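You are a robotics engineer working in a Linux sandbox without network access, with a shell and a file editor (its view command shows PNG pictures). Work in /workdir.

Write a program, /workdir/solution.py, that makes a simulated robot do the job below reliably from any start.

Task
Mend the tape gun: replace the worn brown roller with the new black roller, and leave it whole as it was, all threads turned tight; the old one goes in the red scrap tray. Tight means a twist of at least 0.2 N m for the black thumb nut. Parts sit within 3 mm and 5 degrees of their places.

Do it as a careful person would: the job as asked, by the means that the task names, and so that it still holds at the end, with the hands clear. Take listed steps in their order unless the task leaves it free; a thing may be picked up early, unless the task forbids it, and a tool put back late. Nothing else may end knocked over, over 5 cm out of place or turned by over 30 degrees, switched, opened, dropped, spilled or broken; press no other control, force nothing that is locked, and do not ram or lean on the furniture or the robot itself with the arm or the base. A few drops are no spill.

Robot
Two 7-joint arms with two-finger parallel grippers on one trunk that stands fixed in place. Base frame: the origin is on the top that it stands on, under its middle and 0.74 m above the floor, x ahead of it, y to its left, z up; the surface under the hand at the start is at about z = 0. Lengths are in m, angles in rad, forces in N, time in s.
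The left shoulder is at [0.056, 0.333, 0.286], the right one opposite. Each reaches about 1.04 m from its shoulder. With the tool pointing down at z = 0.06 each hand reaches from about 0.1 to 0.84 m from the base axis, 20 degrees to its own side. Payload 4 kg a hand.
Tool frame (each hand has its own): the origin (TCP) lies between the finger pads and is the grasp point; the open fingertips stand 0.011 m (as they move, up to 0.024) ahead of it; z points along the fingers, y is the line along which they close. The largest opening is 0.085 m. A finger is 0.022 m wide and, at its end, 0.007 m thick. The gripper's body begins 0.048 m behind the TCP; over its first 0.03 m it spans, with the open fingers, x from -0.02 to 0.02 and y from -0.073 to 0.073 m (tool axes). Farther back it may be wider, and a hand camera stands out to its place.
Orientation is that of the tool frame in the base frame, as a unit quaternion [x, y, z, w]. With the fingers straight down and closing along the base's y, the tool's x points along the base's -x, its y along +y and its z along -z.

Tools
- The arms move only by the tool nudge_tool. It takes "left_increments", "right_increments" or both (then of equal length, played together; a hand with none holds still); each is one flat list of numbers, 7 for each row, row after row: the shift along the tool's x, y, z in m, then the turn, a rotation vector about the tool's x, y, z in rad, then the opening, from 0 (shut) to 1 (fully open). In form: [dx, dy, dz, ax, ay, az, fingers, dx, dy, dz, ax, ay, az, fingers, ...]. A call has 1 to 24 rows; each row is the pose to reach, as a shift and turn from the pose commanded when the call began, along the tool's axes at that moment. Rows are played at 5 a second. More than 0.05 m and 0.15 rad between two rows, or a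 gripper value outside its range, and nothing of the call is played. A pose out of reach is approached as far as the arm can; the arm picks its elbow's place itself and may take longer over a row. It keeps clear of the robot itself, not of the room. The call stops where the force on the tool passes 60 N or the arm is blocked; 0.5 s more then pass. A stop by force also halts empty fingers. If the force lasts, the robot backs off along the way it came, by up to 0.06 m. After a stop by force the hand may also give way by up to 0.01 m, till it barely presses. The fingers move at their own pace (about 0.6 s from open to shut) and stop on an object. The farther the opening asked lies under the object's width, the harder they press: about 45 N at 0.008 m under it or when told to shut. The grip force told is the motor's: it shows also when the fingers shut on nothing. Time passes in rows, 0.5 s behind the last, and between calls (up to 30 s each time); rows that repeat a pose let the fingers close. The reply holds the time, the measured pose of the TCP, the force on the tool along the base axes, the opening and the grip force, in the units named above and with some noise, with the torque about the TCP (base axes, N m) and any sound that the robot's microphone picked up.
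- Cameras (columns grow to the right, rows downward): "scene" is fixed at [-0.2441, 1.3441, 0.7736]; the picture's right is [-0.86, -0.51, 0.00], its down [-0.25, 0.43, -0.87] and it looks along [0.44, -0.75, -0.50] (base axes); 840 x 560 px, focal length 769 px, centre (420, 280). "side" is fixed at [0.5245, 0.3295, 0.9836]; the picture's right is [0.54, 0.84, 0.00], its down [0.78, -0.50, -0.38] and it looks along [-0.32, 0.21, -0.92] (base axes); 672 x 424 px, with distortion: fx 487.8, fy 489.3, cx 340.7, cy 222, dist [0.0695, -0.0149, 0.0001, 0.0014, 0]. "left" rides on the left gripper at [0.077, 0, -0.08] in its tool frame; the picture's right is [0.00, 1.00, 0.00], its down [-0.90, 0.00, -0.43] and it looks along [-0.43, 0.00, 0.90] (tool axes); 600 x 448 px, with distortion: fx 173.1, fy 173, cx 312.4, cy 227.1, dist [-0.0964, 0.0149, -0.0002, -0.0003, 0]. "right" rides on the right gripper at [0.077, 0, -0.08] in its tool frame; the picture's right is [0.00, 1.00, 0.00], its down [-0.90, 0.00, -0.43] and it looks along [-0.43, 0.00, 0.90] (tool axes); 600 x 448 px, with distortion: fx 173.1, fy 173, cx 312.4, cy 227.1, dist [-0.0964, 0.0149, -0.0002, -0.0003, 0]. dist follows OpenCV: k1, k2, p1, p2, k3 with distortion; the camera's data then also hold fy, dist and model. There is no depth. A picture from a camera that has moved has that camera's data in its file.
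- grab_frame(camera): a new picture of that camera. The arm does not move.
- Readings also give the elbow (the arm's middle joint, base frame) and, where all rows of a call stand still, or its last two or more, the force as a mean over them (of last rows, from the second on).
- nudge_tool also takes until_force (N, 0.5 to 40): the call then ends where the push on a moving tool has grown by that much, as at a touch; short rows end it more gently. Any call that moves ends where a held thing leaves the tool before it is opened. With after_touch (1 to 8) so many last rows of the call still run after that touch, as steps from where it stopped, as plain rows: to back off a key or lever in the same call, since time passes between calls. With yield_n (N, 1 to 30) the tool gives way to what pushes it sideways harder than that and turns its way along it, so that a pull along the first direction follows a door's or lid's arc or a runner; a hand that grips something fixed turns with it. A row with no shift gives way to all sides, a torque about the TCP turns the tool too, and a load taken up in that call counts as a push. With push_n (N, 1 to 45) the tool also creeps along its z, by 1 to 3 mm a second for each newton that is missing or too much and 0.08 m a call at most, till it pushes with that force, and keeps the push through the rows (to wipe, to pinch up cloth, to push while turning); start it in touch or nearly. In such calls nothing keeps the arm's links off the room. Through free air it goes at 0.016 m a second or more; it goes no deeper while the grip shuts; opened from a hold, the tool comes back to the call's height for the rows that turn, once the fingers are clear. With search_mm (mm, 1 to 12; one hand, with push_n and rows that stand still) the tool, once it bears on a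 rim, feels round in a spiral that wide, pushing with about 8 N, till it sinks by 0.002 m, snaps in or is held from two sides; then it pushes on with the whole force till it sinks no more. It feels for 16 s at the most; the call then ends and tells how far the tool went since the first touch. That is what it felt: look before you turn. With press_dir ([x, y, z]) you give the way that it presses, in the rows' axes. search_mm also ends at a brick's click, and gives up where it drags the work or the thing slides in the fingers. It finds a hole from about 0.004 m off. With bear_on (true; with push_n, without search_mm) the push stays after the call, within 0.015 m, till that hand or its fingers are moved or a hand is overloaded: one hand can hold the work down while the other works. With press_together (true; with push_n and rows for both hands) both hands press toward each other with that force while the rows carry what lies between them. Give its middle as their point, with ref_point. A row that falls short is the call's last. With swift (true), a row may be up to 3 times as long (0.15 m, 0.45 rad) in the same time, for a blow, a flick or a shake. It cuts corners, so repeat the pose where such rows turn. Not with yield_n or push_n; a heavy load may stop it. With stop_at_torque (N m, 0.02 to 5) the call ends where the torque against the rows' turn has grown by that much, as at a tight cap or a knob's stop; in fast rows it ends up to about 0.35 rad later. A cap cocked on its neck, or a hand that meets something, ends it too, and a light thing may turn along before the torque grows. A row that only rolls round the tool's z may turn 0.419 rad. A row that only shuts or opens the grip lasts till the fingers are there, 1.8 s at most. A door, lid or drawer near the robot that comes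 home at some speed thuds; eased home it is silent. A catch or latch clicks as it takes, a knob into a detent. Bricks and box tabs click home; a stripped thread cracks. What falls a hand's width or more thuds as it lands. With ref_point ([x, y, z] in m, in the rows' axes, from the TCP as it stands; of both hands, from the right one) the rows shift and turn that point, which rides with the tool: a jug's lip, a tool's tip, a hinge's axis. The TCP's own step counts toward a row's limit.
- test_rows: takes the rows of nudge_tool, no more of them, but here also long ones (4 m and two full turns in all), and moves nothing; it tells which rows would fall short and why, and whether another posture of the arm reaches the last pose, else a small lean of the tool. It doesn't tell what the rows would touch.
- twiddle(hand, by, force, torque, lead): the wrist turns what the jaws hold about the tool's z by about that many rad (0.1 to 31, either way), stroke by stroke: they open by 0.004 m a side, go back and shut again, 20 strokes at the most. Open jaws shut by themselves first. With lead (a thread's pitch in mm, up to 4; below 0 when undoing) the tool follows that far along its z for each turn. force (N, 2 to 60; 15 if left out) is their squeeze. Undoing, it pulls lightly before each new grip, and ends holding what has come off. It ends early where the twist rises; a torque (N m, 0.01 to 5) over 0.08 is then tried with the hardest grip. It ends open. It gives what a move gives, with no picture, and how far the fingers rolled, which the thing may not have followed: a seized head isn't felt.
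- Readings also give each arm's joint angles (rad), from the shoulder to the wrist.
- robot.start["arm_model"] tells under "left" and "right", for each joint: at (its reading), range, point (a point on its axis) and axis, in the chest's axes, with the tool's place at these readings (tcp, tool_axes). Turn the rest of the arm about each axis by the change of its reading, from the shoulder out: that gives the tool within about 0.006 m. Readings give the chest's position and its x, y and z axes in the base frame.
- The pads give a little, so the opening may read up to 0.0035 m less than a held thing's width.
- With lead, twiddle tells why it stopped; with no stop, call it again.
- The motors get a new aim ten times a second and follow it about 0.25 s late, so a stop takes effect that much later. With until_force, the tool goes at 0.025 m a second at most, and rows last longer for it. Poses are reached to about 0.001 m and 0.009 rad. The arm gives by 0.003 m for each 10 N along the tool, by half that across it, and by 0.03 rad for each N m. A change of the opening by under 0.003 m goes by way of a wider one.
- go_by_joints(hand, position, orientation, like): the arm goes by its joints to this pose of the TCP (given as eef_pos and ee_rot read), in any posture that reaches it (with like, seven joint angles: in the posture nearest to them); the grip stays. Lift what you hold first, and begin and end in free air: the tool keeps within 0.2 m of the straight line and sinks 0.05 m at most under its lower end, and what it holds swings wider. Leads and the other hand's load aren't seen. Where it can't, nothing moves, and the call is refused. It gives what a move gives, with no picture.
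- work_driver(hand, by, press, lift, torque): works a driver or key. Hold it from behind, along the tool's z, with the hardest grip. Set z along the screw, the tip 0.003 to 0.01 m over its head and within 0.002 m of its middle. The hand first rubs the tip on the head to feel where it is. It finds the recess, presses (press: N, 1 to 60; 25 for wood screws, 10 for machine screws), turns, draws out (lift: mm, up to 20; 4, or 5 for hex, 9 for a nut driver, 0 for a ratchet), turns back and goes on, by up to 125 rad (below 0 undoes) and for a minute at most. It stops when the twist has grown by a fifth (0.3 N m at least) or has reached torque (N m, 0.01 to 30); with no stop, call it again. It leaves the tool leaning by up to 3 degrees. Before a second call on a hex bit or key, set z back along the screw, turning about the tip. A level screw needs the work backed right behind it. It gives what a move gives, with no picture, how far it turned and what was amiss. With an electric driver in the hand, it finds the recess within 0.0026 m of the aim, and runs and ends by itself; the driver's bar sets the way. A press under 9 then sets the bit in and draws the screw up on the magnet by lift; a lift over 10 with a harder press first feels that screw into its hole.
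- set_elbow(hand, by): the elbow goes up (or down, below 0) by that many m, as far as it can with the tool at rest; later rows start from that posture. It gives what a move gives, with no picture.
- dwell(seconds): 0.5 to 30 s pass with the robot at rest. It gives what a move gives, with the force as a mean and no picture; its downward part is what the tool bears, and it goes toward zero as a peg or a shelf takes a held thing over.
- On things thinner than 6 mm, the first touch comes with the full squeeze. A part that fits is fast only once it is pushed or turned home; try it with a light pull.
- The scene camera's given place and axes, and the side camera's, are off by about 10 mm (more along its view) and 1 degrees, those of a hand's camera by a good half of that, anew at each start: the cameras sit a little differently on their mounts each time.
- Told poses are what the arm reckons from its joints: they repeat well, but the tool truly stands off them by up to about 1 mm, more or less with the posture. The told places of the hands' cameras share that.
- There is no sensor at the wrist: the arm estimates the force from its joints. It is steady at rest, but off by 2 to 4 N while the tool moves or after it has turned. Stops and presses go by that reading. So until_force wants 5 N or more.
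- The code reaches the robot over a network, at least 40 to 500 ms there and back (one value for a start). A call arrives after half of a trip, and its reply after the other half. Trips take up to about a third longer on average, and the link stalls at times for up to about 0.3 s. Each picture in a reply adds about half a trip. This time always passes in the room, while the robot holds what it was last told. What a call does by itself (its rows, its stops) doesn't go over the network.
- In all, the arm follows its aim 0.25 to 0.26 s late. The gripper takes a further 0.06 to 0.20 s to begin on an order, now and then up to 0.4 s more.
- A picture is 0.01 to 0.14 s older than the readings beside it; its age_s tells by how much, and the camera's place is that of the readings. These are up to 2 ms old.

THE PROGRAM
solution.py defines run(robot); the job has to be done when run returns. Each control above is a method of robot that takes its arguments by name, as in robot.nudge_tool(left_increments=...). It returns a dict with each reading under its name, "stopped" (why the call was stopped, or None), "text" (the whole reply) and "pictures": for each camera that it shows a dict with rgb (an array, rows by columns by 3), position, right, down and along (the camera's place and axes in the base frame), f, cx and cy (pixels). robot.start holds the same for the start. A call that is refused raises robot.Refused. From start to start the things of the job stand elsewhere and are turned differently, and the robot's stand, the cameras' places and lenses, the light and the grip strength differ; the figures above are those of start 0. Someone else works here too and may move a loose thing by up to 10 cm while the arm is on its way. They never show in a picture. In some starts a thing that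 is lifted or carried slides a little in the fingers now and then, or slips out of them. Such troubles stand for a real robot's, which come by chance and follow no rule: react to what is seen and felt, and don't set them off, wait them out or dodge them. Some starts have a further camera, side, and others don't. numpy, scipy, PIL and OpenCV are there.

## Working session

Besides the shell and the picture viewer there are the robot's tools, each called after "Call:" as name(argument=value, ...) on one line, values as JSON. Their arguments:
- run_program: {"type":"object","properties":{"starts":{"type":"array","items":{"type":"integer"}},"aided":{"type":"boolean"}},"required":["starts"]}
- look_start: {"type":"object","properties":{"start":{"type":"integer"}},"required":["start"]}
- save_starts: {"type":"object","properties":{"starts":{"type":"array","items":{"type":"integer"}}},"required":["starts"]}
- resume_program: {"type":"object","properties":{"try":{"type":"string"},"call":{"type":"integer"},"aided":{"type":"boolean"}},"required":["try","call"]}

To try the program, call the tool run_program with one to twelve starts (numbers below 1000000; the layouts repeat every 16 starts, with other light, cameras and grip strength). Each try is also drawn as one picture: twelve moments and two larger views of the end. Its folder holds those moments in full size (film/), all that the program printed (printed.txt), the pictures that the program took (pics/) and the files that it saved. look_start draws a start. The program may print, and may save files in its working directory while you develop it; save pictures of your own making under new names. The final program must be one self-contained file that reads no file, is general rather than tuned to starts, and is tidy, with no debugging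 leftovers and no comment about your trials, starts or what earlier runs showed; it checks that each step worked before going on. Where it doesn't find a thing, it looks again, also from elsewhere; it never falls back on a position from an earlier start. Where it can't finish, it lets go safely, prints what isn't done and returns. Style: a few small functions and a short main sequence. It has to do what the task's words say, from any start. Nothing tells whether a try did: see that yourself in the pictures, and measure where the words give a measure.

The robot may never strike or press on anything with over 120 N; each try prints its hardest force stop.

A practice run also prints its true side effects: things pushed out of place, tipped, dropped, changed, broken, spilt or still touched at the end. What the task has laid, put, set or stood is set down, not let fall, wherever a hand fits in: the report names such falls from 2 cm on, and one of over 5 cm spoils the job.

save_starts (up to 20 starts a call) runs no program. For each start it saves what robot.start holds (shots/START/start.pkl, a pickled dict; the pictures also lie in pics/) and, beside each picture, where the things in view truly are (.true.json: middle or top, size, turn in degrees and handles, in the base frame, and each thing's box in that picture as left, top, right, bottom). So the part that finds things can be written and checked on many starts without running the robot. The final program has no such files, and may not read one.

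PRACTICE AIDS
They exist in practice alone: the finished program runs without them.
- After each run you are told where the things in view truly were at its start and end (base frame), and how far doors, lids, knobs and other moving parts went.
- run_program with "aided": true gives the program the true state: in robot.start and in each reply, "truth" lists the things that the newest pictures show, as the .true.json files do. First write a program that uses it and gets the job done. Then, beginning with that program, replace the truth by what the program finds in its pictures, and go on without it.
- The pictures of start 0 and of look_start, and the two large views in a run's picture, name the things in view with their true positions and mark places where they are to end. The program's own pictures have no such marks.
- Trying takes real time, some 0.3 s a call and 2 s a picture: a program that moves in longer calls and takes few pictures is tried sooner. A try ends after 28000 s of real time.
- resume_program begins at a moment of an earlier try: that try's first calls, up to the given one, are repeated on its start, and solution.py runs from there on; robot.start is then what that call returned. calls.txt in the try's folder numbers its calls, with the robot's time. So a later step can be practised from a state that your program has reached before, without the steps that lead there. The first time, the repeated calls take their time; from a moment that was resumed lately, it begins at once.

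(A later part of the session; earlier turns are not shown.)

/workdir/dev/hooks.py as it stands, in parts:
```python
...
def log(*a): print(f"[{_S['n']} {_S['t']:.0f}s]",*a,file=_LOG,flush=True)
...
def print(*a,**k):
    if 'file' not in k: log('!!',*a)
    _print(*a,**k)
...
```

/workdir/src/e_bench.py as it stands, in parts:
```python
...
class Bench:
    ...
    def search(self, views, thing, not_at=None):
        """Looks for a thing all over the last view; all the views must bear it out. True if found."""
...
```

Call:
run_program(starts=[107,116], aided=true)

```text
start 107: the program ran to its end; ended at 1647 s after 963 calls; force stops 0; side effects: none; picture: runs/031_start107/film.png
truly, at the start (base frame, m): orange tape gun middle [0.269, 0.093, 0.036], turned -1.0 degrees; new black roller middle [0.189, 0.244, 0.023], turned -141.0 degrees; blue guard middle [0.197, 0.129, 0.029], turned -1.0 degrees; orange side cover middle [0.202, 0.123, 0.063], turned -1.0 degrees; black thumb nut middle [0.213, 0.165, 0.065], turned -1.0 degrees; black thumb nut middle [0.212, 0.081, 0.065], turned -1.0 degrees; worn brown roller middle [0.187, 0.121, 0.027], turned -1.0 degrees; red scrap tray top [0.288, -0.147, 0.004], turned -58.0 degrees; red scrap tray middle [0.288, -0.147, 0.011], turned -58.0 degrees; tape gun leaflet middle [0.591, 0.179, 0.133], turned -79.0 degrees; green spares tray middle [0.307, 0.296, 0.011], turned -98.0 degrees
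truly, at the end (base frame, m): orange tape gun middle [0.273, 0.084, 0.036], turned -6.0 degrees; new black roller middle [0.194, 0.119, 0.027], turned -144.0 degrees; blue guard middle [0.205, 0.126, 0.029], turned -5.0 degrees; orange side cover middle [0.209, 0.118, 0.063], turned -6.0 degrees; black thumb nut middle [0.225, 0.16, 0.065], turned -16.0 degrees; black thumb nut middle [0.216, 0.076, 0.065], turned -29.0 degrees; worn brown roller middle [0.288, -0.147, 0.027], turned -28.0 degrees; red scrap tray top [0.288, -0.147, 0.004], turned -58.0 degrees; green spares tray middle [0.307, 0.296, 0.011], turned -98.0 degrees; red scrap tray middle [0.288, -0.147, 0.011], turned -58.0 degrees; tape gun leaflet middle [0.591, 0.179, 0.133], turned -79.0 degrees

start 116: the program ran to its end; ended at 1349 s after 968 calls; force stops 0; side effects: none; picture: runs/031_start116/film.png
truly, at the start (base frame, m): orange tape gun middle [0.315, -0.115, 0.036], turned -10.0 degrees; new black roller middle [0.115, -0.055, 0.023], turned 86.0 degrees; blue guard middle [0.25, -0.067, 0.029], turned -10.0 degrees; orange side cover middle [0.254, -0.075, 0.063], turned -10.0 degrees; black thumb nut middle [0.272, -0.035, 0.065], turned -10.0 degrees; black thumb nut middle [0.258, -0.118, 0.065], turned -10.0 degrees; worn brown roller middle [0.239, -0.074, 0.027], turned -10.0 degrees; red scrap tray top [0.218, -0.354, 0.004], turned -63.0 degrees; tape gun leaflet middle [0.563, -0.114, 0.133], turned -86.0 degrees; thermal printer middle [0.31, -0.675, 0.068], turned -90.0 degrees; red scrap tray middle [0.218, -0.354, 0.011], turned -63.0 degrees
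truly, at the end (base frame, m): orange tape gun middle [0.314, -0.124, 0.036], turned -13.0 degrees; new black roller middle [0.239, -0.08, 0.027], turned 74.0 degrees; blue guard middle [0.252, -0.074, 0.029], turned -13.0 degrees; orange side cover middle [0.254, -0.081, 0.063], turned -13.0 degrees; black thumb nut middle [0.274, -0.043, 0.065], turned -72.0 degrees; black thumb nut middle [0.256, -0.125, 0.065], turned -37.0 degrees; worn brown roller middle [0.218, -0.355, 0.027], turned 118.0 degrees; red scrap tray top [0.218, -0.354, 0.004], turned -63.0 degrees; tape gun leaflet middle [0.563, -0.114, 0.133], turned -86.0 degrees; green spares tray middle [0.21, 0.092, 0.011], turned -83.0 degrees; red scrap tray middle [0.218, -0.354, 0.011], turned -63.0 degrees
```

```bash
cd /workdir && cat > dev/t30.py <<'E'
import re,sys,glob
for d in sorted(sum((glob.glob(a) for a in sys.argv[1:]),[])):
    s=open(d+'/log.txt').read()
    for k,seg in enumerate(s.split('STEP tighten')[1:]):
        W=seg.split('WRENCH')[:-1]
        P=[re.findall(r'PRESS (\S+) (\S+) (\S+)(?: rel (\S+))?',w) for w in W]
        print(d[5:],k,len(W),' | '.join(' '.join(f"{p[3]}:{float(p[2])-float(w[2][2]):.2f}" for p in w[2:][-6:]) for w in P[-2:]))
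    for seg in s.split('STEP screw_on')[1:]:
        m=re.search(r'SLIDE_HOME True.*true (\S+)d.*\n(?:.*\n)*?.*fit tape gun.*true (\S+)d.*\n.*fit thumb nut.*true (\S+)d',seg)
        if m: print('   placed at rel',int(m[3])-int(m[2]),end='')
    print()
E
python dev/t30.py runs/031_* runs/030_start121 runs/029_start10[0-3]
```

```text
029_start100 0 6 -22:0.12 -31:0.07 -41:0.10 -49:0.08 -58:0.26 -67:0.23 | -67:0.00 -76:0.07 -85:0.24 -93:0.30 -97:0.39 -100:0.40
029_start100 1 6 68:0.16 59:0.07 50:0.05 41:0.10 32:0.04 23:0.02 | 14:0.23 6:0.21 -3:0.15 -11:0.43 -18:0.43 -19:0.13
   placed at rel -67   placed at rel 23
029_start101 0 6 68:0.18 59:0.08 50:-0.08 41:0.00 32:0.05 23:0.07 | 23:0.00 15:0.04 6:0.16 -2:0.25 -5:0.40
029_start101 1 6 68:0.09 59:-0.03 50:0.05 41:0.02 32:0.26 23:0.13 | 15:0.17 7:0.25 -2:0.26 -8:0.34 -16:0.56 -21:0.32
   placed at rel 23   placed at rel 21
029_start102 0 6 157:0.14 149:0.18 140:0.26 131:0.16 122:0.22 113:0.27 | 112:0.00 103:0.17 96:0.28 88:0.25 79:0.42 78:0.38
029_start102 1 6 67:0.15 58:0.28 49:0.03 40:0.11 31:0.18 22:0.11 | 13:0.17 5:0.33 -3:0.37 -11:0.52 -18:0.53 -19:0.54
   placed at rel 112   placed at rel 22
029_start103 0 6 68:-0.10 59:-0.07 50:0.03 41:0.09 32:0.04 23:0.03 | 22:0.00 14:0.04 6:0.23 -2:0.38 -10:0.39 -12:0.32
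029_start103 1 6 68:-0.01 59:0.02 50:-0.14 41:-0.01 32:0.12 23:0.13 | 22:0.00 15:0.36 6:0.33 -2:0.41 -7:0.32
   placed at rel 23   placed at rel 22
030_start121 0 6 77:0.18 68:0.23 59:0.30 50:0.30 41:0.23 32:0.27 | 15:0.12 6:0.20 -2:0.38 -10:0.44 -17:0.34 -17:0.54
030_start121 1 6 113:0.18 104:0.35 95:0.30 86:0.14 77:0.34 68:0.34 | 59:0.16 50:0.35 45:0.36 36:0.59 29:0.64 23:0.57
   placed at rel 22   placed at rel 66
031_start107 0 6 67:0.20 58:0.15 49:0.16 41:0.17 32:0.12 23:0.14 | 22:0.00 15:0.08 6:0.21 -2:0.42 -7:0.22 -10:0.17
031_start107 1 6 68:0.11 59:0.01 50:0.10 41:0.09 32:0.08 23:-0.02 | 14:0.15 6:0.30 -2:0.16 -11:0.45 -18:0.49 -22:0.33
   placed at rel 23   placed at rel 20
031_start116 0 6 22:0.06 13:0.14 4:0.03 -5:0.26 -14:0.23 -23:0.27 | -23:0.00 -31:0.01 -40:0.26 -48:0.39 -54:0.47 -60:0.40
031_start116 1 6 68:0.01 59:-0.06 50:0.02 41:-0.07 32:0.01 23:0.12 | 5:0.20 -3:0.23 -11:0.40 -18:0.36 -24:0.55 -24:0.23
   placed at rel -23   placed at rel 23
```

```bash
cd /workdir && cat > dev/t31.py <<'E'
import re,sys,glob,os,numpy as np,collections
X=[];E=collections.defaultdict(list)
for d in sorted(sum((glob.glob(a) for a in sys.argv[1:]),[])):
    if not os.path.exists(d+'/log.txt'): continue
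    s=open(d+'/log.txt').read(); pl=[]
    for seg in s.split('STEP screw_on')[1:]:
        m=re.search(r'SLIDE_HOME True.*true (\S+)d.*\n(?:.*\n)*?.*fit tape gun.*true (\S+)d.*\n.*fit thumb nut.*true (\S+)d',seg)
        if m: pl.append(int(m[3])-int(m[2]))
    if len(pl)<2: continue
    for k,seg in enumerate(s.split('STEP tighten')[1:]):
        W=seg.split('WRENCH')[:-1]
        P=[np.array(re.findall(r'PRESS (\S+) (\S+) (\S+) rel (\S+)',w),float).reshape(-1,4) for w in W]
        if len(P)<4: continue
        base=np.mean(np.concatenate([p[5:,2] for p in P[:3]]))
        A=np.concatenate([p[4:] for p in P[3:]]); a=np.unwrap(A[:,3],period=360); a=pl[k]-a; a-=360*np.round((a[-1]-35)/360)
        X+=[(x,t-base,k) for x,t in zip(a,A[:,2])]; E[k].append((a[-1],d[5:],round(np.mean(A[-2:,2])-base,2)))
X=np.array(X)
for b in list(range(-100,0,25))+list(range(0,60,5)):
    m=(X[:,0]>=b)&(X[:,0]<b+(25 if b<0 else 5))
    if m.any(): print(b,m.sum(),X[m,1].mean().round(3),X[m,1].std().round(3))
for k in E: print(k,[int(e[0]) for e in sorted(E[k])],sorted(E[k])[:4],np.mean([e[2] for e in E[k]]))
E
python dev/t31.py 'runs/02[6-9]_*' 'runs/03*'
```

```text
-100 187 -0.0 0.096
-75 300 -0.0 0.096
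-50 295 0.003 0.077
-25 252 0.023 0.091
0 47 0.053 0.101
5 4 0.039 0.136
10 4 0.254 0.044
15 96 0.173 0.111
20 47 0.256 0.108
25 66 0.299 0.121
30 103 0.355 0.107
35 59 0.358 0.1
40 43 0.368 0.126
45 13 0.327 0.152
50 2 0.448 0.02
0 [26, 28, 28, 28, 29, 29, 30, 30, 31, 32, 32, 33, 33, 33, 33, 33, 33, 33, 33, 34, 34, 34, 34, 34, 34, 34, 35, 35, 35, 35, 35, 35, 35, 35, 36, 36, 36, 36, 36, 36, 36, 37, 37, 37, 38, 39, 39, 40, 40, 51] [(np.float64(26.0), '027_start69', np.float64(0.43)), (np.float64(28.0), '028_start81', np.float64(0.21)), (np.float64(28.0), '028_start89', np.float64(0.53)), (np.float64(28.0), '029_start101', np.float64(0.34))] 0.33640000000000003
1 [27, 27, 28, 29, 29, 30, 31, 34, 35, 35, 35, 35, 35, 37, 37, 37, 37, 38, 39, 40, 40, 40, 40, 41, 41, 41, 41, 42, 42, 42, 42, 42, 42, 42, 43, 43, 43, 43, 44, 44, 44, 44, 45, 45, 45, 45, 46, 46, 46, 47] [(np.float64(27.0), '027_start65', np.float64(0.27)), (np.float64(27.0), '027_start71', np.float64(0.18)), (np.float64(28.0), '028_start83', np.float64(0.34)), (np.float64(29.0), '028_start88', np.float64(0.28))] 0.3604
```

Call:
run_program(starts=[122,123,124,125,126,127,128,129,130,131,132,133], aided=true)

```text
start 122: the program ran to its end; ended at 1272 s after 1053 calls; force stops 0; side effects: none; picture: runs/032_start122/film.png
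truly, at the start (base frame, m): orange tape gun middle [0.287, 0.47, 0.036], turned 1.0 degrees; new black roller middle [0.406, 0.624, 0.023], turned 14.0 degrees; blue guard middle [0.214, 0.504, 0.029], turned 1.0 degrees; orange side cover middle [0.219, 0.497, 0.063], turned 1.0 degrees; black thumb nut middle [0.229, 0.54, 0.065], turned 1.0 degrees; black thumb nut middle [0.231, 0.456, 0.065], turned 1.0 degrees; worn brown roller middle [0.204, 0.495, 0.027], turned 1.0 degrees; red scrap tray top [0.298, 0.248, 0.004], turned -66.0 degrees; tape gun leaflet middle [0.56, 0.41, 0.133], turned -89.0 degrees; thermal printer middle [0.31, -0.075, 0.068], turned -90.0 degrees; red scrap tray middle [0.298, 0.248, 0.011], turned -66.0 degrees; green spares tray middle [0.235, 0.699, 0.011], turned -65.0 degrees; green plug middle [0.14, -0.161, 0.005], turned 0.0 degrees
truly, at the end (base frame, m): orange tape gun middle [0.288, 0.471, 0.036], turned 0.0 degrees; new black roller middle [0.206, 0.498, 0.027], turned -15.0 degrees; blue guard middle [0.216, 0.506, 0.029], turned 0.0 degrees; orange side cover middle [0.221, 0.501, 0.063], turned 0.0 degrees; black thumb nut middle [0.232, 0.542, 0.065], turned -8.0 degrees; black thumb nut middle [0.232, 0.458, 0.065], turned -21.0 degrees; worn brown roller middle [0.298, 0.248, 0.027], turned -20.0 degrees; red scrap tray top [0.298, 0.248, 0.004], turned -66.0 degrees; small computer middle [0.295, -0.4, 0.036], turned -90.0 degrees; green spares tray middle [0.235, 0.699, 0.011], turned -65.0 degrees; tape gun leaflet middle [0.56, 0.41, 0.133], turned -89.0 degrees; thermal printer middle [0.31, -0.075, 0.068], turned -90.0 degrees; red scrap tray middle [0.298, 0.248, 0.011], turned -66.0 degrees; postal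 scale middle [0.3, -0.565, 0.04], turned -90.0 degrees
put_on: the tape gun was not seen where it had been

start 123: the program ran to its end; ended at 1495 s after 1033 calls; force stops 0; side effects: none; picture: runs/032_start123/film.png
truly, at the start (base frame, m): orange tape gun middle [0.269, 0.093, 0.036], turned -1.0 degrees; new black roller middle [0.189, 0.244, 0.023], turned -141.0 degrees; blue guard middle [0.197, 0.129, 0.029], turned -1.0 degrees; orange side cover middle [0.202, 0.123, 0.063], turned -1.0 degrees; black thumb nut middle [0.213, 0.165, 0.065], turned -1.0 degrees; black thumb nut middle [0.212, 0.081, 0.065], turned -1.0 degrees; worn brown roller middle [0.187, 0.121, 0.027], turned -1.0 degrees; red scrap tray top [0.288, -0.147, 0.004], turned -58.0 degrees; tape gun leaflet middle [0.591, 0.179, 0.133], turned -79.0 degrees; red scrap tray middle [0.288, -0.147, 0.011], turned -58.0 degrees; green spares tray middle [0.307, 0.295, 0.011], turned -98.0 degrees
truly, at the end (base frame, m): orange tape gun middle [0.268, 0.093, 0.036], turned -1.0 degrees; new black roller middle [0.186, 0.121, 0.027], turned 129.0 degrees; blue guard middle [0.197, 0.13, 0.029], turned -1.0 degrees; orange side cover middle [0.202, 0.123, 0.063], turned -1.0 degrees; black thumb nut middle [0.214, 0.165, 0.065], turned -13.0 degrees; black thumb nut middle [0.212, 0.081, 0.065], turned -21.0 degrees; worn brown roller middle [0.288, -0.148, 0.027], turned 2.0 degrees; red scrap tray top [0.288, -0.147, 0.004], turned -58.0 degrees; thermal printer middle [0.31, -0.475, 0.068], turned -90.0 degrees; green spares tray middle [0.293, 0.354, 0.011], turned -87.0 degrees; red scrap tray middle [0.288, -0.147, 0.011], turned -58.0 degrees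; tape gun leaflet middle [0.591, 0.179, 0.133], turned -79.0 degrees
unscrew: the tape gun was not seen where it had been
unscrew: the thumb nut is still fast on the gun

start 124: the program ran to its end; ended at 1221 s after 1010 calls; force stops 0; side effects: none; picture: runs/032_start124/film.png
truly, at the start (base frame, m): orange tape gun middle [0.312, 0.21, 0.036], turned -52.0 degrees; new black roller middle [0.335, 0.397, 0.023], turned 65.0 degrees; blue guard middle [0.296, 0.289, 0.029], turned -52.0 degrees; orange side cover middle [0.294, 0.281, 0.063], turned -52.0 degrees; black thumb nut middle [0.334, 0.298, 0.065], turned -52.0 degrees; black thumb nut middle [0.268, 0.247, 0.065], turned -52.0 degrees; worn brown roller middle [0.284, 0.292, 0.027], turned -52.0 degrees; red scrap tray top [0.138, 0.087, 0.004], turned -111.0 degrees; tape gun leaflet middle [0.566, 0.05, 0.133], turned -153.0 degrees; green spares tray middle [0.478, 0.371, 0.011], turned -151.0 degrees; red scrap tray middle [0.138, 0.087, 0.011], turned -111.0 degrees
truly, at the end (base frame, m): orange tape gun middle [0.313, 0.21, 0.036], turned -53.0 degrees; new black roller middle [0.285, 0.292, 0.027], turned 57.0 degrees; blue guard middle [0.298, 0.289, 0.029], turned -53.0 degrees; orange side cover middle [0.295, 0.281, 0.063], turned -53.0 degrees; black thumb nut middle [0.336, 0.298, 0.065], turned -60.0 degrees; black thumb nut middle [0.269, 0.247, 0.065], turned -75.0 degrees; worn brown roller middle [0.138, 0.088, 0.027], turned -110.0 degrees; red scrap tray top [0.138, 0.087, 0.004], turned -111.0 degrees; tape gun leaflet middle [0.566, 0.05, 0.133], turned -153.0 degrees; green spares tray middle [0.478, 0.371, 0.011], turned -151.0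 degrees; red scrap tray middle [0.138, 0.087, 0.011], turned -111.0 degrees

start 125: the program ran to its end; ended at 1166 s after 1011 calls; force stops 0; side effects: none; picture: runs/032_start125/film.png
truly, at the start (base frame, m): orange tape gun middle [0.285, 0.073, 0.036], turned -4.0 degrees; new black roller middle [0.323, 0.405, 0.023], turned -39.0 degrees; blue guard middle [0.216, 0.114, 0.029], turned -4.0 degrees; orange side cover middle [0.22, 0.107, 0.063], turned -4.0 degrees; black thumb nut middle [0.234, 0.148, 0.065], turned -4.0 degrees; black thumb nut middle [0.228, 0.064, 0.065], turned -4.0 degrees; worn brown roller middle [0.205, 0.106, 0.027], turned -4.0 degrees; red scrap tray top [0.291, -0.146, 0.004], turned -109.0 degrees; tape gun leaflet middle [0.563, 0.019, 0.133], turned -88.0 degrees; red scrap tray middle [0.291, -0.146, 0.011], turned -109.0 degrees; green spares tray middle [0.249, 0.274, 0.011], turned -88.0 degrees
truly, at the end (base frame, m): orange tape gun middle [0.285, 0.073, 0.036], turned -5.0 degrees; new black roller middle [0.206, 0.108, 0.027], turned -120.0 degrees; blue guard middle [0.217, 0.115, 0.029], turned -5.0 degrees; orange side cover middle [0.221, 0.109, 0.063], turned -5.0 degrees; black thumb nut middle [0.236, 0.149, 0.065], turned -23.0 degrees; black thumb nut middle [0.228, 0.065, 0.065], turned -30.0 degrees; worn brown roller middle [0.291, -0.147, 0.027], turned 12.0 degrees; red scrap tray top [0.291, -0.146, 0.004], turned -109.0 degrees; thermal printer middle [0.31, -0.475, 0.068], turned -90.0 degrees; green spares tray middle [0.249, 0.274, 0.011], turned -88.0 degrees; tape gun leaflet middle [0.563, 0.019, 0.133], turned -88.0 degrees; red scrap tray middle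 [0.291, -0.146, 0.011], turned -109.0 degrees
put_on: the new roller was not seen where it had been

start 126: the program ran to its end; ended at 1186 s after 999 calls; force stops 0; side effects: none; picture: runs/032_start126/film.png
truly, at the start (base frame, m): orange tape gun middle [0.22, 0.135, 0.036], turned 0.0 degrees; new black roller middle [0.157, 0.449, 0.023], turned -56.0 degrees; blue guard middle [0.148, 0.171, 0.029], turned 0.0 degrees; orange side cover middle [0.153, 0.164, 0.063], turned 0.0 degrees; black thumb nut middle [0.164, 0.206, 0.065], turned 0.0 degrees; black thumb nut middle [0.164, 0.122, 0.065], turned 0.0 degrees; worn brown roller middle [0.138, 0.162, 0.027], turned 0.0 degrees; red scrap tray top [0.241, -0.076, 0.004], turned -100.0 degrees; tape gun leaflet middle [0.505, 0.127, 0.133], turned -102.0 degrees; red scrap tray middle [0.241, -0.076, 0.011], turned -100.0 degrees; green spares tray middle [0.257, 0.366, 0.011], turned -96.0 degrees
truly, at the end (base frame, m): orange tape gun middle [0.221, 0.136, 0.036], turned -1.0 degrees; new black roller middle [0.139, 0.164, 0.027], turned 48.0 degrees; blue guard middle [0.15, 0.173, 0.029], turned -1.0 degrees; orange side cover middle [0.155, 0.166, 0.063], turned -2.0 degrees; black thumb nut middle [0.166, 0.208, 0.065], turned -17.0 degrees; black thumb nut middle [0.165, 0.124, 0.065], turned -16.0 degrees; worn brown roller middle [0.242, -0.076, 0.027], turned -8.0 degrees; red scrap tray top [0.241, -0.076, 0.004], turned -100.0 degrees; green spares tray middle [0.257, 0.366, 0.011], turned -96.0 degrees; tape gun leaflet middle [0.505, 0.127, 0.133], turned -102.0 degrees; red scrap tray middle [0.241, -0.076, 0.011], turned -100.0 degrees

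start 127: the program ran to its end; ended at 1506 s after 972 calls; force stops 0; side effects: none; picture: runs/032_start127/film.png
truly, at the start (base frame, m): orange tape gun middle [0.311, 0.188, 0.036], turned 4.0 degrees; new black roller middle [0.405, 0.431, 0.023], turned 70.0 degrees; blue guard middle [0.236, 0.218, 0.029], turned 4.0 degrees; orange side cover middle [0.242, 0.212, 0.063], turned 4.0 degrees; black thumb nut middle [0.25, 0.255, 0.065], turned 4.0 degrees; black thumb nut middle [0.256, 0.171, 0.065], turned 4.0 degrees; worn brown roller middle [0.227, 0.209, 0.027], turned 4.0 degrees; red scrap tray top [0.232, -0.037, 0.004], turned -108.0 degrees; tape gun leaflet middle [0.555, 0.146, 0.133], turned -93.0 degrees; green spares tray middle [0.233, 0.396, 0.011], turned -98.0 degrees; red scrap tray middle [0.232, -0.037, 0.011], turned -108.0 degrees
truly, at the end (base frame, m): orange tape gun middle [0.31, 0.188, 0.036], turned 4.0 degrees; new black roller middle [0.227, 0.21, 0.027], turned 28.0 degrees; blue guard middle [0.237, 0.218, 0.029], turned 4.0 degrees; orange side cover middle [0.241, 0.213, 0.063], turned 4.0 degrees; black thumb nut middle [0.25, 0.255, 0.065], turned -8.0 degrees; black thumb nut middle [0.255, 0.171, 0.065], turned -10.0 degrees; worn brown roller middle [0.233, -0.036, 0.027], turned -18.0 degrees; red scrap tray top [0.232, -0.037, 0.004], turned -108.0 degrees; tape gun leaflet middle [0.555, 0.146, 0.133], turned -93.0 degrees; green spares tray middle [0.233, 0.396, 0.011], turned -98.0 degrees; red scrap tray middle [0.232, -0.037, 0.011], turned -108.0 degrees

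start 128: the program ran to its end; ended at 1789 s after 1365 calls; force stops 0; side effects: none; picture: runs/032_start128/film.png
truly, at the start (base frame, m): orange tape gun middle [0.279, 0.484, 0.036], turned 6.0 degrees; new black roller middle [0.384, 0.752, 0.023], turned -38.0 degrees; blue guard middle [0.203, 0.511, 0.029], turned 6.0 degrees; orange side cover middle [0.209, 0.505, 0.063], turned 6.0 degrees; black thumb nut middle [0.215, 0.548, 0.065], turned 6.0 degrees; black thumb nut middle [0.225, 0.465, 0.065], turned 6.0 degrees; worn brown roller middle [0.194, 0.502, 0.027], turned 6.0 degrees; red scrap tray top [0.256, 0.27, 0.004], turned -102.0 degrees; thermal printer middle [0.31, -0.075, 0.068], turned -90.0 degrees; tape gun leaflet middle [0.576, 0.409, 0.133], turned -105.0 degrees; green spares tray middle [0.245, 0.718, 0.011], turned -104.0 degrees; red scrap tray middle [0.256, 0.27, 0.011], turned -102.0 degrees; green plug middle [0.14, -0.161, 0.005], turned 0.0 degrees
truly, at the end (base frame, m): orange tape gun middle [0.279, 0.484, 0.036], turned 5.0 degrees; new black roller middle [0.194, 0.503, 0.027], turned -77.0 degrees; blue guard middle [0.205, 0.513, 0.029], turned 5.0 degrees; orange side cover middle [0.21, 0.506, 0.063], turned 6.0 degrees; black thumb nut middle [0.217, 0.549, 0.065], turned 0.0 degrees; black thumb nut middle [0.225, 0.466, 0.065], turned -13.0 degrees; worn brown roller middle [0.256, 0.27, 0.027], turned 156.0 degrees; red scrap tray top [0.256, 0.27, 0.004], turned -102.0 degrees; small computer middle [0.295, -0.4, 0.036], turned -90.0 degrees; green spares tray middle [0.245, 0.718, 0.011], turned -104.0 degrees; thermal printer middle [0.31, -0.075, 0.068], turned -90.0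 degrees; red scrap tray middle [0.256, 0.27, 0.011], turned -102.0 degrees; tape gun leaflet middle [0.576, 0.409, 0.133], turned -105.0 degrees; postal scale middle [0.3, -0.565, 0.04], turned -90.0 degrees
put_on: the blue guard was not seen where it had been
tighten: a thumb nut does not get tight
tighten: a thumb nut does not get tight

start 129: the program ran to its end; ended at 1280 s after 1020 calls; force stops 0; side effects: none; picture: runs/032_start129/film.png
truly, at the start (base frame, m): orange tape gun middle [0.335, 0.27, 0.036], turned 0.0 degrees; new black roller middle [0.278, 0.474, 0.027], turned -134.0 degrees; blue guard middle [0.263, 0.305, 0.029], turned 0.0 degrees; orange side cover middle [0.268, 0.299, 0.063], turned 0.0 degrees; black thumb nut middle [0.279, 0.341, 0.065], turned 0.0 degrees; black thumb nut middle [0.279, 0.257, 0.065], turned 0.0 degrees; worn brown roller middle [0.253, 0.297, 0.027], turned 0.0 degrees; red scrap tray top [0.211, 0.065, 0.004], turned -113.0 degrees; red scrap tray middle [0.211, 0.065, 0.011], turned -113.0 degrees; tape gun leaflet middle [0.561, 0.247, 0.133], turned -88.0 degrees; thermal printer middle [0.31, -0.275, 0.068], turned -90.0 degrees; green spares tray middle [0.242, 0.485, 0.011], turned -72.0 degrees
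truly, at the end (base frame, m): orange tape gun middle [0.336, 0.271, 0.036], turned 0.0 degrees; new black roller middle [0.254, 0.299, 0.027], turned -120.0 degrees; blue guard middle [0.265, 0.307, 0.029], turned 0.0 degrees; orange side cover middle [0.269, 0.3, 0.063], turned 0.0 degrees; black thumb nut middle [0.281, 0.343, 0.065], turned -11.0 degrees; black thumb nut middle [0.28, 0.259, 0.065], turned -22.0 degrees; worn brown roller middle [0.21, 0.065, 0.027], turned -8.0 degrees; red scrap tray top [0.211, 0.065, 0.004], turned -113.0 degrees; tape gun leaflet middle [0.561, 0.247, 0.133], turned -88.0 degrees; red scrap tray middle [0.211, 0.065, 0.011], turned -113.0 degrees; green spares tray middle [0.242, 0.485, 0.011], turned -72.0 degrees

start 130: the program ran to its end; ended at 1230 s after 988 calls; force stops 0; side effects: none; picture: runs/032_start130/film.png
truly, at the start (base frame, m): orange tape gun middle [0.19, 0.078, 0.036], turned -5.0 degrees; new black roller middle [0.144, 0.261, 0.023], turned 107.0 degrees; blue guard middle [0.121, 0.119, 0.029], turned -5.0 degrees; orange side cover middle [0.125, 0.112, 0.063], turned -5.0 degrees; black thumb nut middle [0.14, 0.153, 0.065], turned -5.0 degrees; black thumb nut middle [0.133, 0.069, 0.065], turned -5.0 degrees; worn brown roller middle [0.11, 0.111, 0.027], turned -5.0 degrees; red scrap tray top [0.288, -0.172, 0.004], turned -88.0 degrees; tape gun leaflet middle [0.557, 0.091, 0.133], turned -84.0 degrees; red scrap tray middle [0.288, -0.172, 0.011], turned -88.0 degrees; green spares tray middle [0.264, 0.33, 0.011], turned -92.0 degrees
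truly, at the end (base frame, m): orange tape gun middle [0.19, 0.078, 0.036], turned -5.0 degrees; new black roller middle [0.111, 0.112, 0.027], turned 147.0 degrees; blue guard middle [0.121, 0.12, 0.029], turned -5.0 degrees; orange side cover middle [0.125, 0.113, 0.063], turned -5.0 degrees; black thumb nut middle [0.141, 0.154, 0.065], turned -21.0 degrees; black thumb nut middle [0.133, 0.07, 0.065], turned -26.0 degrees; worn brown roller middle [0.287, -0.171, 0.027], turned -27.0 degrees; red scrap tray top [0.288, -0.172, 0.004], turned -88.0 degrees; green spares tray middle [0.264, 0.33, 0.011], turned -92.0 degrees; red scrap tray middle [0.288, -0.172, 0.011], turned -88.0 degrees

start 131: the program ran to its end; ended at 1133 s after 970 calls; force stops 0; side effects: none; picture: runs/032_start131/film.png
truly, at the start (base frame, m): orange tape gun middle [0.283, 0.228, 0.036], turned -5.0 degrees; new black roller middle [0.275, 0.444, 0.023], turned -133.0 degrees; blue guard middle [0.214, 0.269, 0.029], turned -5.0 degrees; orange side cover middle [0.219, 0.262, 0.063], turned -5.0 degrees; black thumb nut middle [0.233, 0.303, 0.065], turned -5.0 degrees; black thumb nut middle [0.226, 0.219, 0.065], turned -5.0 degrees; worn brown roller middle [0.203, 0.261, 0.027], turned -5.0 degrees; red scrap tray top [0.195, 0.022, 0.004], turned -85.0 degrees; tape gun leaflet middle [0.523, 0.245, 0.133], turned -90.0 degrees; red scrap tray middle [0.195, 0.022, 0.011], turned -85.0 degrees; green spares tray middle [0.176, 0.444, 0.011], turned -102.0 degrees; thermal printer middle [0.26, -0.325, 0.068], turned -90.0 degrees
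truly, at the end (base frame, m): orange tape gun middle [0.283, 0.228, 0.036], turned -5.0 degrees; new black roller middle [0.204, 0.263, 0.027], turned -126.0 degrees; blue guard middle [0.215, 0.27, 0.029], turned -5.0 degrees; orange side cover middle [0.219, 0.264, 0.063], turned -6.0 degrees; black thumb nut middle [0.234, 0.304, 0.065], turned -17.0 degrees; black thumb nut middle [0.226, 0.22, 0.065], turned -12.0 degrees; worn brown roller middle [0.195, 0.022, 0.027], turned -9.0 degrees; red scrap tray top [0.195, 0.022, 0.004], turned -85.0 degrees; tape gun leaflet middle [0.523, 0.245, 0.133], turned -90.0 degrees; green spares tray middle [0.176, 0.444, 0.011], turned -102.0 degrees; red scrap tray middle [0.195, 0.022, 0.011], turned -85.0 degrees

start 132: the program ran to its end; ended at 1330 s after 992 calls; force stops 0; side effects: none; picture: runs/032_start132/film.png
truly, at the start (base frame, m): orange tape gun middle [0.315, -0.115, 0.036], turned -10.0 degrees; new black roller middle [0.115, -0.055, 0.023], turned 86.0 degrees; blue guard middle [0.25, -0.067, 0.029], turned -10.0 degrees; orange side cover middle [0.254, -0.075, 0.063], turned -10.0 degrees; black thumb nut middle [0.272, -0.035, 0.065], turned -10.0 degrees; black thumb nut middle [0.258, -0.118, 0.065], turned -10.0 degrees; worn brown roller middle [0.239, -0.074, 0.027], turned -10.0 degrees; red scrap tray top [0.218, -0.354, 0.004], turned -63.0 degrees; tape gun leaflet middle [0.563, -0.114, 0.133], turned -86.0 degrees; thermal printer middle [0.31, -0.675, 0.068], turned -90.0 degrees; red scrap tray middle [0.218, -0.354, 0.011], turned -63.0 degrees; green spares tray middle [0.21, 0.092, 0.011], turned -83.0 degrees
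truly, at the end (base frame, m): orange tape gun middle [0.316, -0.114, 0.036], turned -10.0 degrees; new black roller middle [0.24, -0.073, 0.027], turned 31.0 degrees; blue guard middle [0.252, -0.067, 0.029], turned -10.0 degrees; orange side cover middle [0.255, -0.073, 0.063], turned -10.0 degrees; black thumb nut middle [0.274, -0.034, 0.065], turned -24.0 degrees; black thumb nut middle [0.258, -0.117, 0.065], turned -31.0 degrees; worn brown roller middle [0.219, -0.355, 0.027], turned -123.0 degrees; red scrap tray top [0.218, -0.354, 0.004], turned -63.0 degrees; tape gun leaflet middle [0.563, -0.114, 0.133], turned -86.0 degrees; green spares tray middle [0.21, 0.092, 0.011], turned -83.0 degrees; red scrap tray middle [0.218, -0.354, 0.011], turned -63.0 degrees

start 133: the program ran to its end; ended at 1330 s after 1019 calls; force stops 0; side effects: none; picture: runs/032_start133/film.png
truly, at the start (base frame, m): orange tape gun middle [0.234, 0.241, 0.036], turned 0.0 degrees; new black roller middle [0.344, 0.392, 0.023], turned -18.0 degrees; blue guard middle [0.161, 0.276, 0.029], turned 0.0 degrees; orange side cover middle [0.166, 0.27, 0.063], turned 0.0 degrees; black thumb nut middle [0.177, 0.312, 0.065], turned 0.0 degrees; black thumb nut middle [0.178, 0.228, 0.065], turned 0.0 degrees; worn brown roller middle [0.151, 0.268, 0.027], turned 0.0 degrees; red scrap tray top [0.179, 0.004, 0.004], turned -129.0 degrees; tape gun leaflet middle [0.493, 0.316, 0.133], turned -93.0 degrees; red scrap tray middle [0.179, 0.004, 0.011], turned -129.0 degrees; green spares tray middle [0.177, 0.462, 0.011], turned -64.0 degrees
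truly, at the end (base frame, m): orange tape gun middle [0.235, 0.242, 0.036], turned 0.0 degrees; new black roller middle [0.153, 0.269, 0.027], turned -3.0 degrees; blue guard middle [0.163, 0.277, 0.029], turned 0.0 degrees; orange side cover middle [0.167, 0.271, 0.063], turned -1.0 degrees; black thumb nut middle [0.179, 0.313, 0.065], turned -14.0 degrees; black thumb nut middle [0.178, 0.229, 0.065], turned -65.0 degrees; worn brown roller middle [0.179, 0.004, 0.027], turned -8.0 degrees; red scrap tray top [0.179, 0.004, 0.004], turned -129.0 degrees; tape gun leaflet middle [0.501, 0.314, 0.133], turned -92.0 degrees; green spares tray middle [0.177, 0.462, 0.011], turned -64.0 degrees; red scrap tray middle [0.179, 0.004, 0.011], turned -129.0 degrees
```

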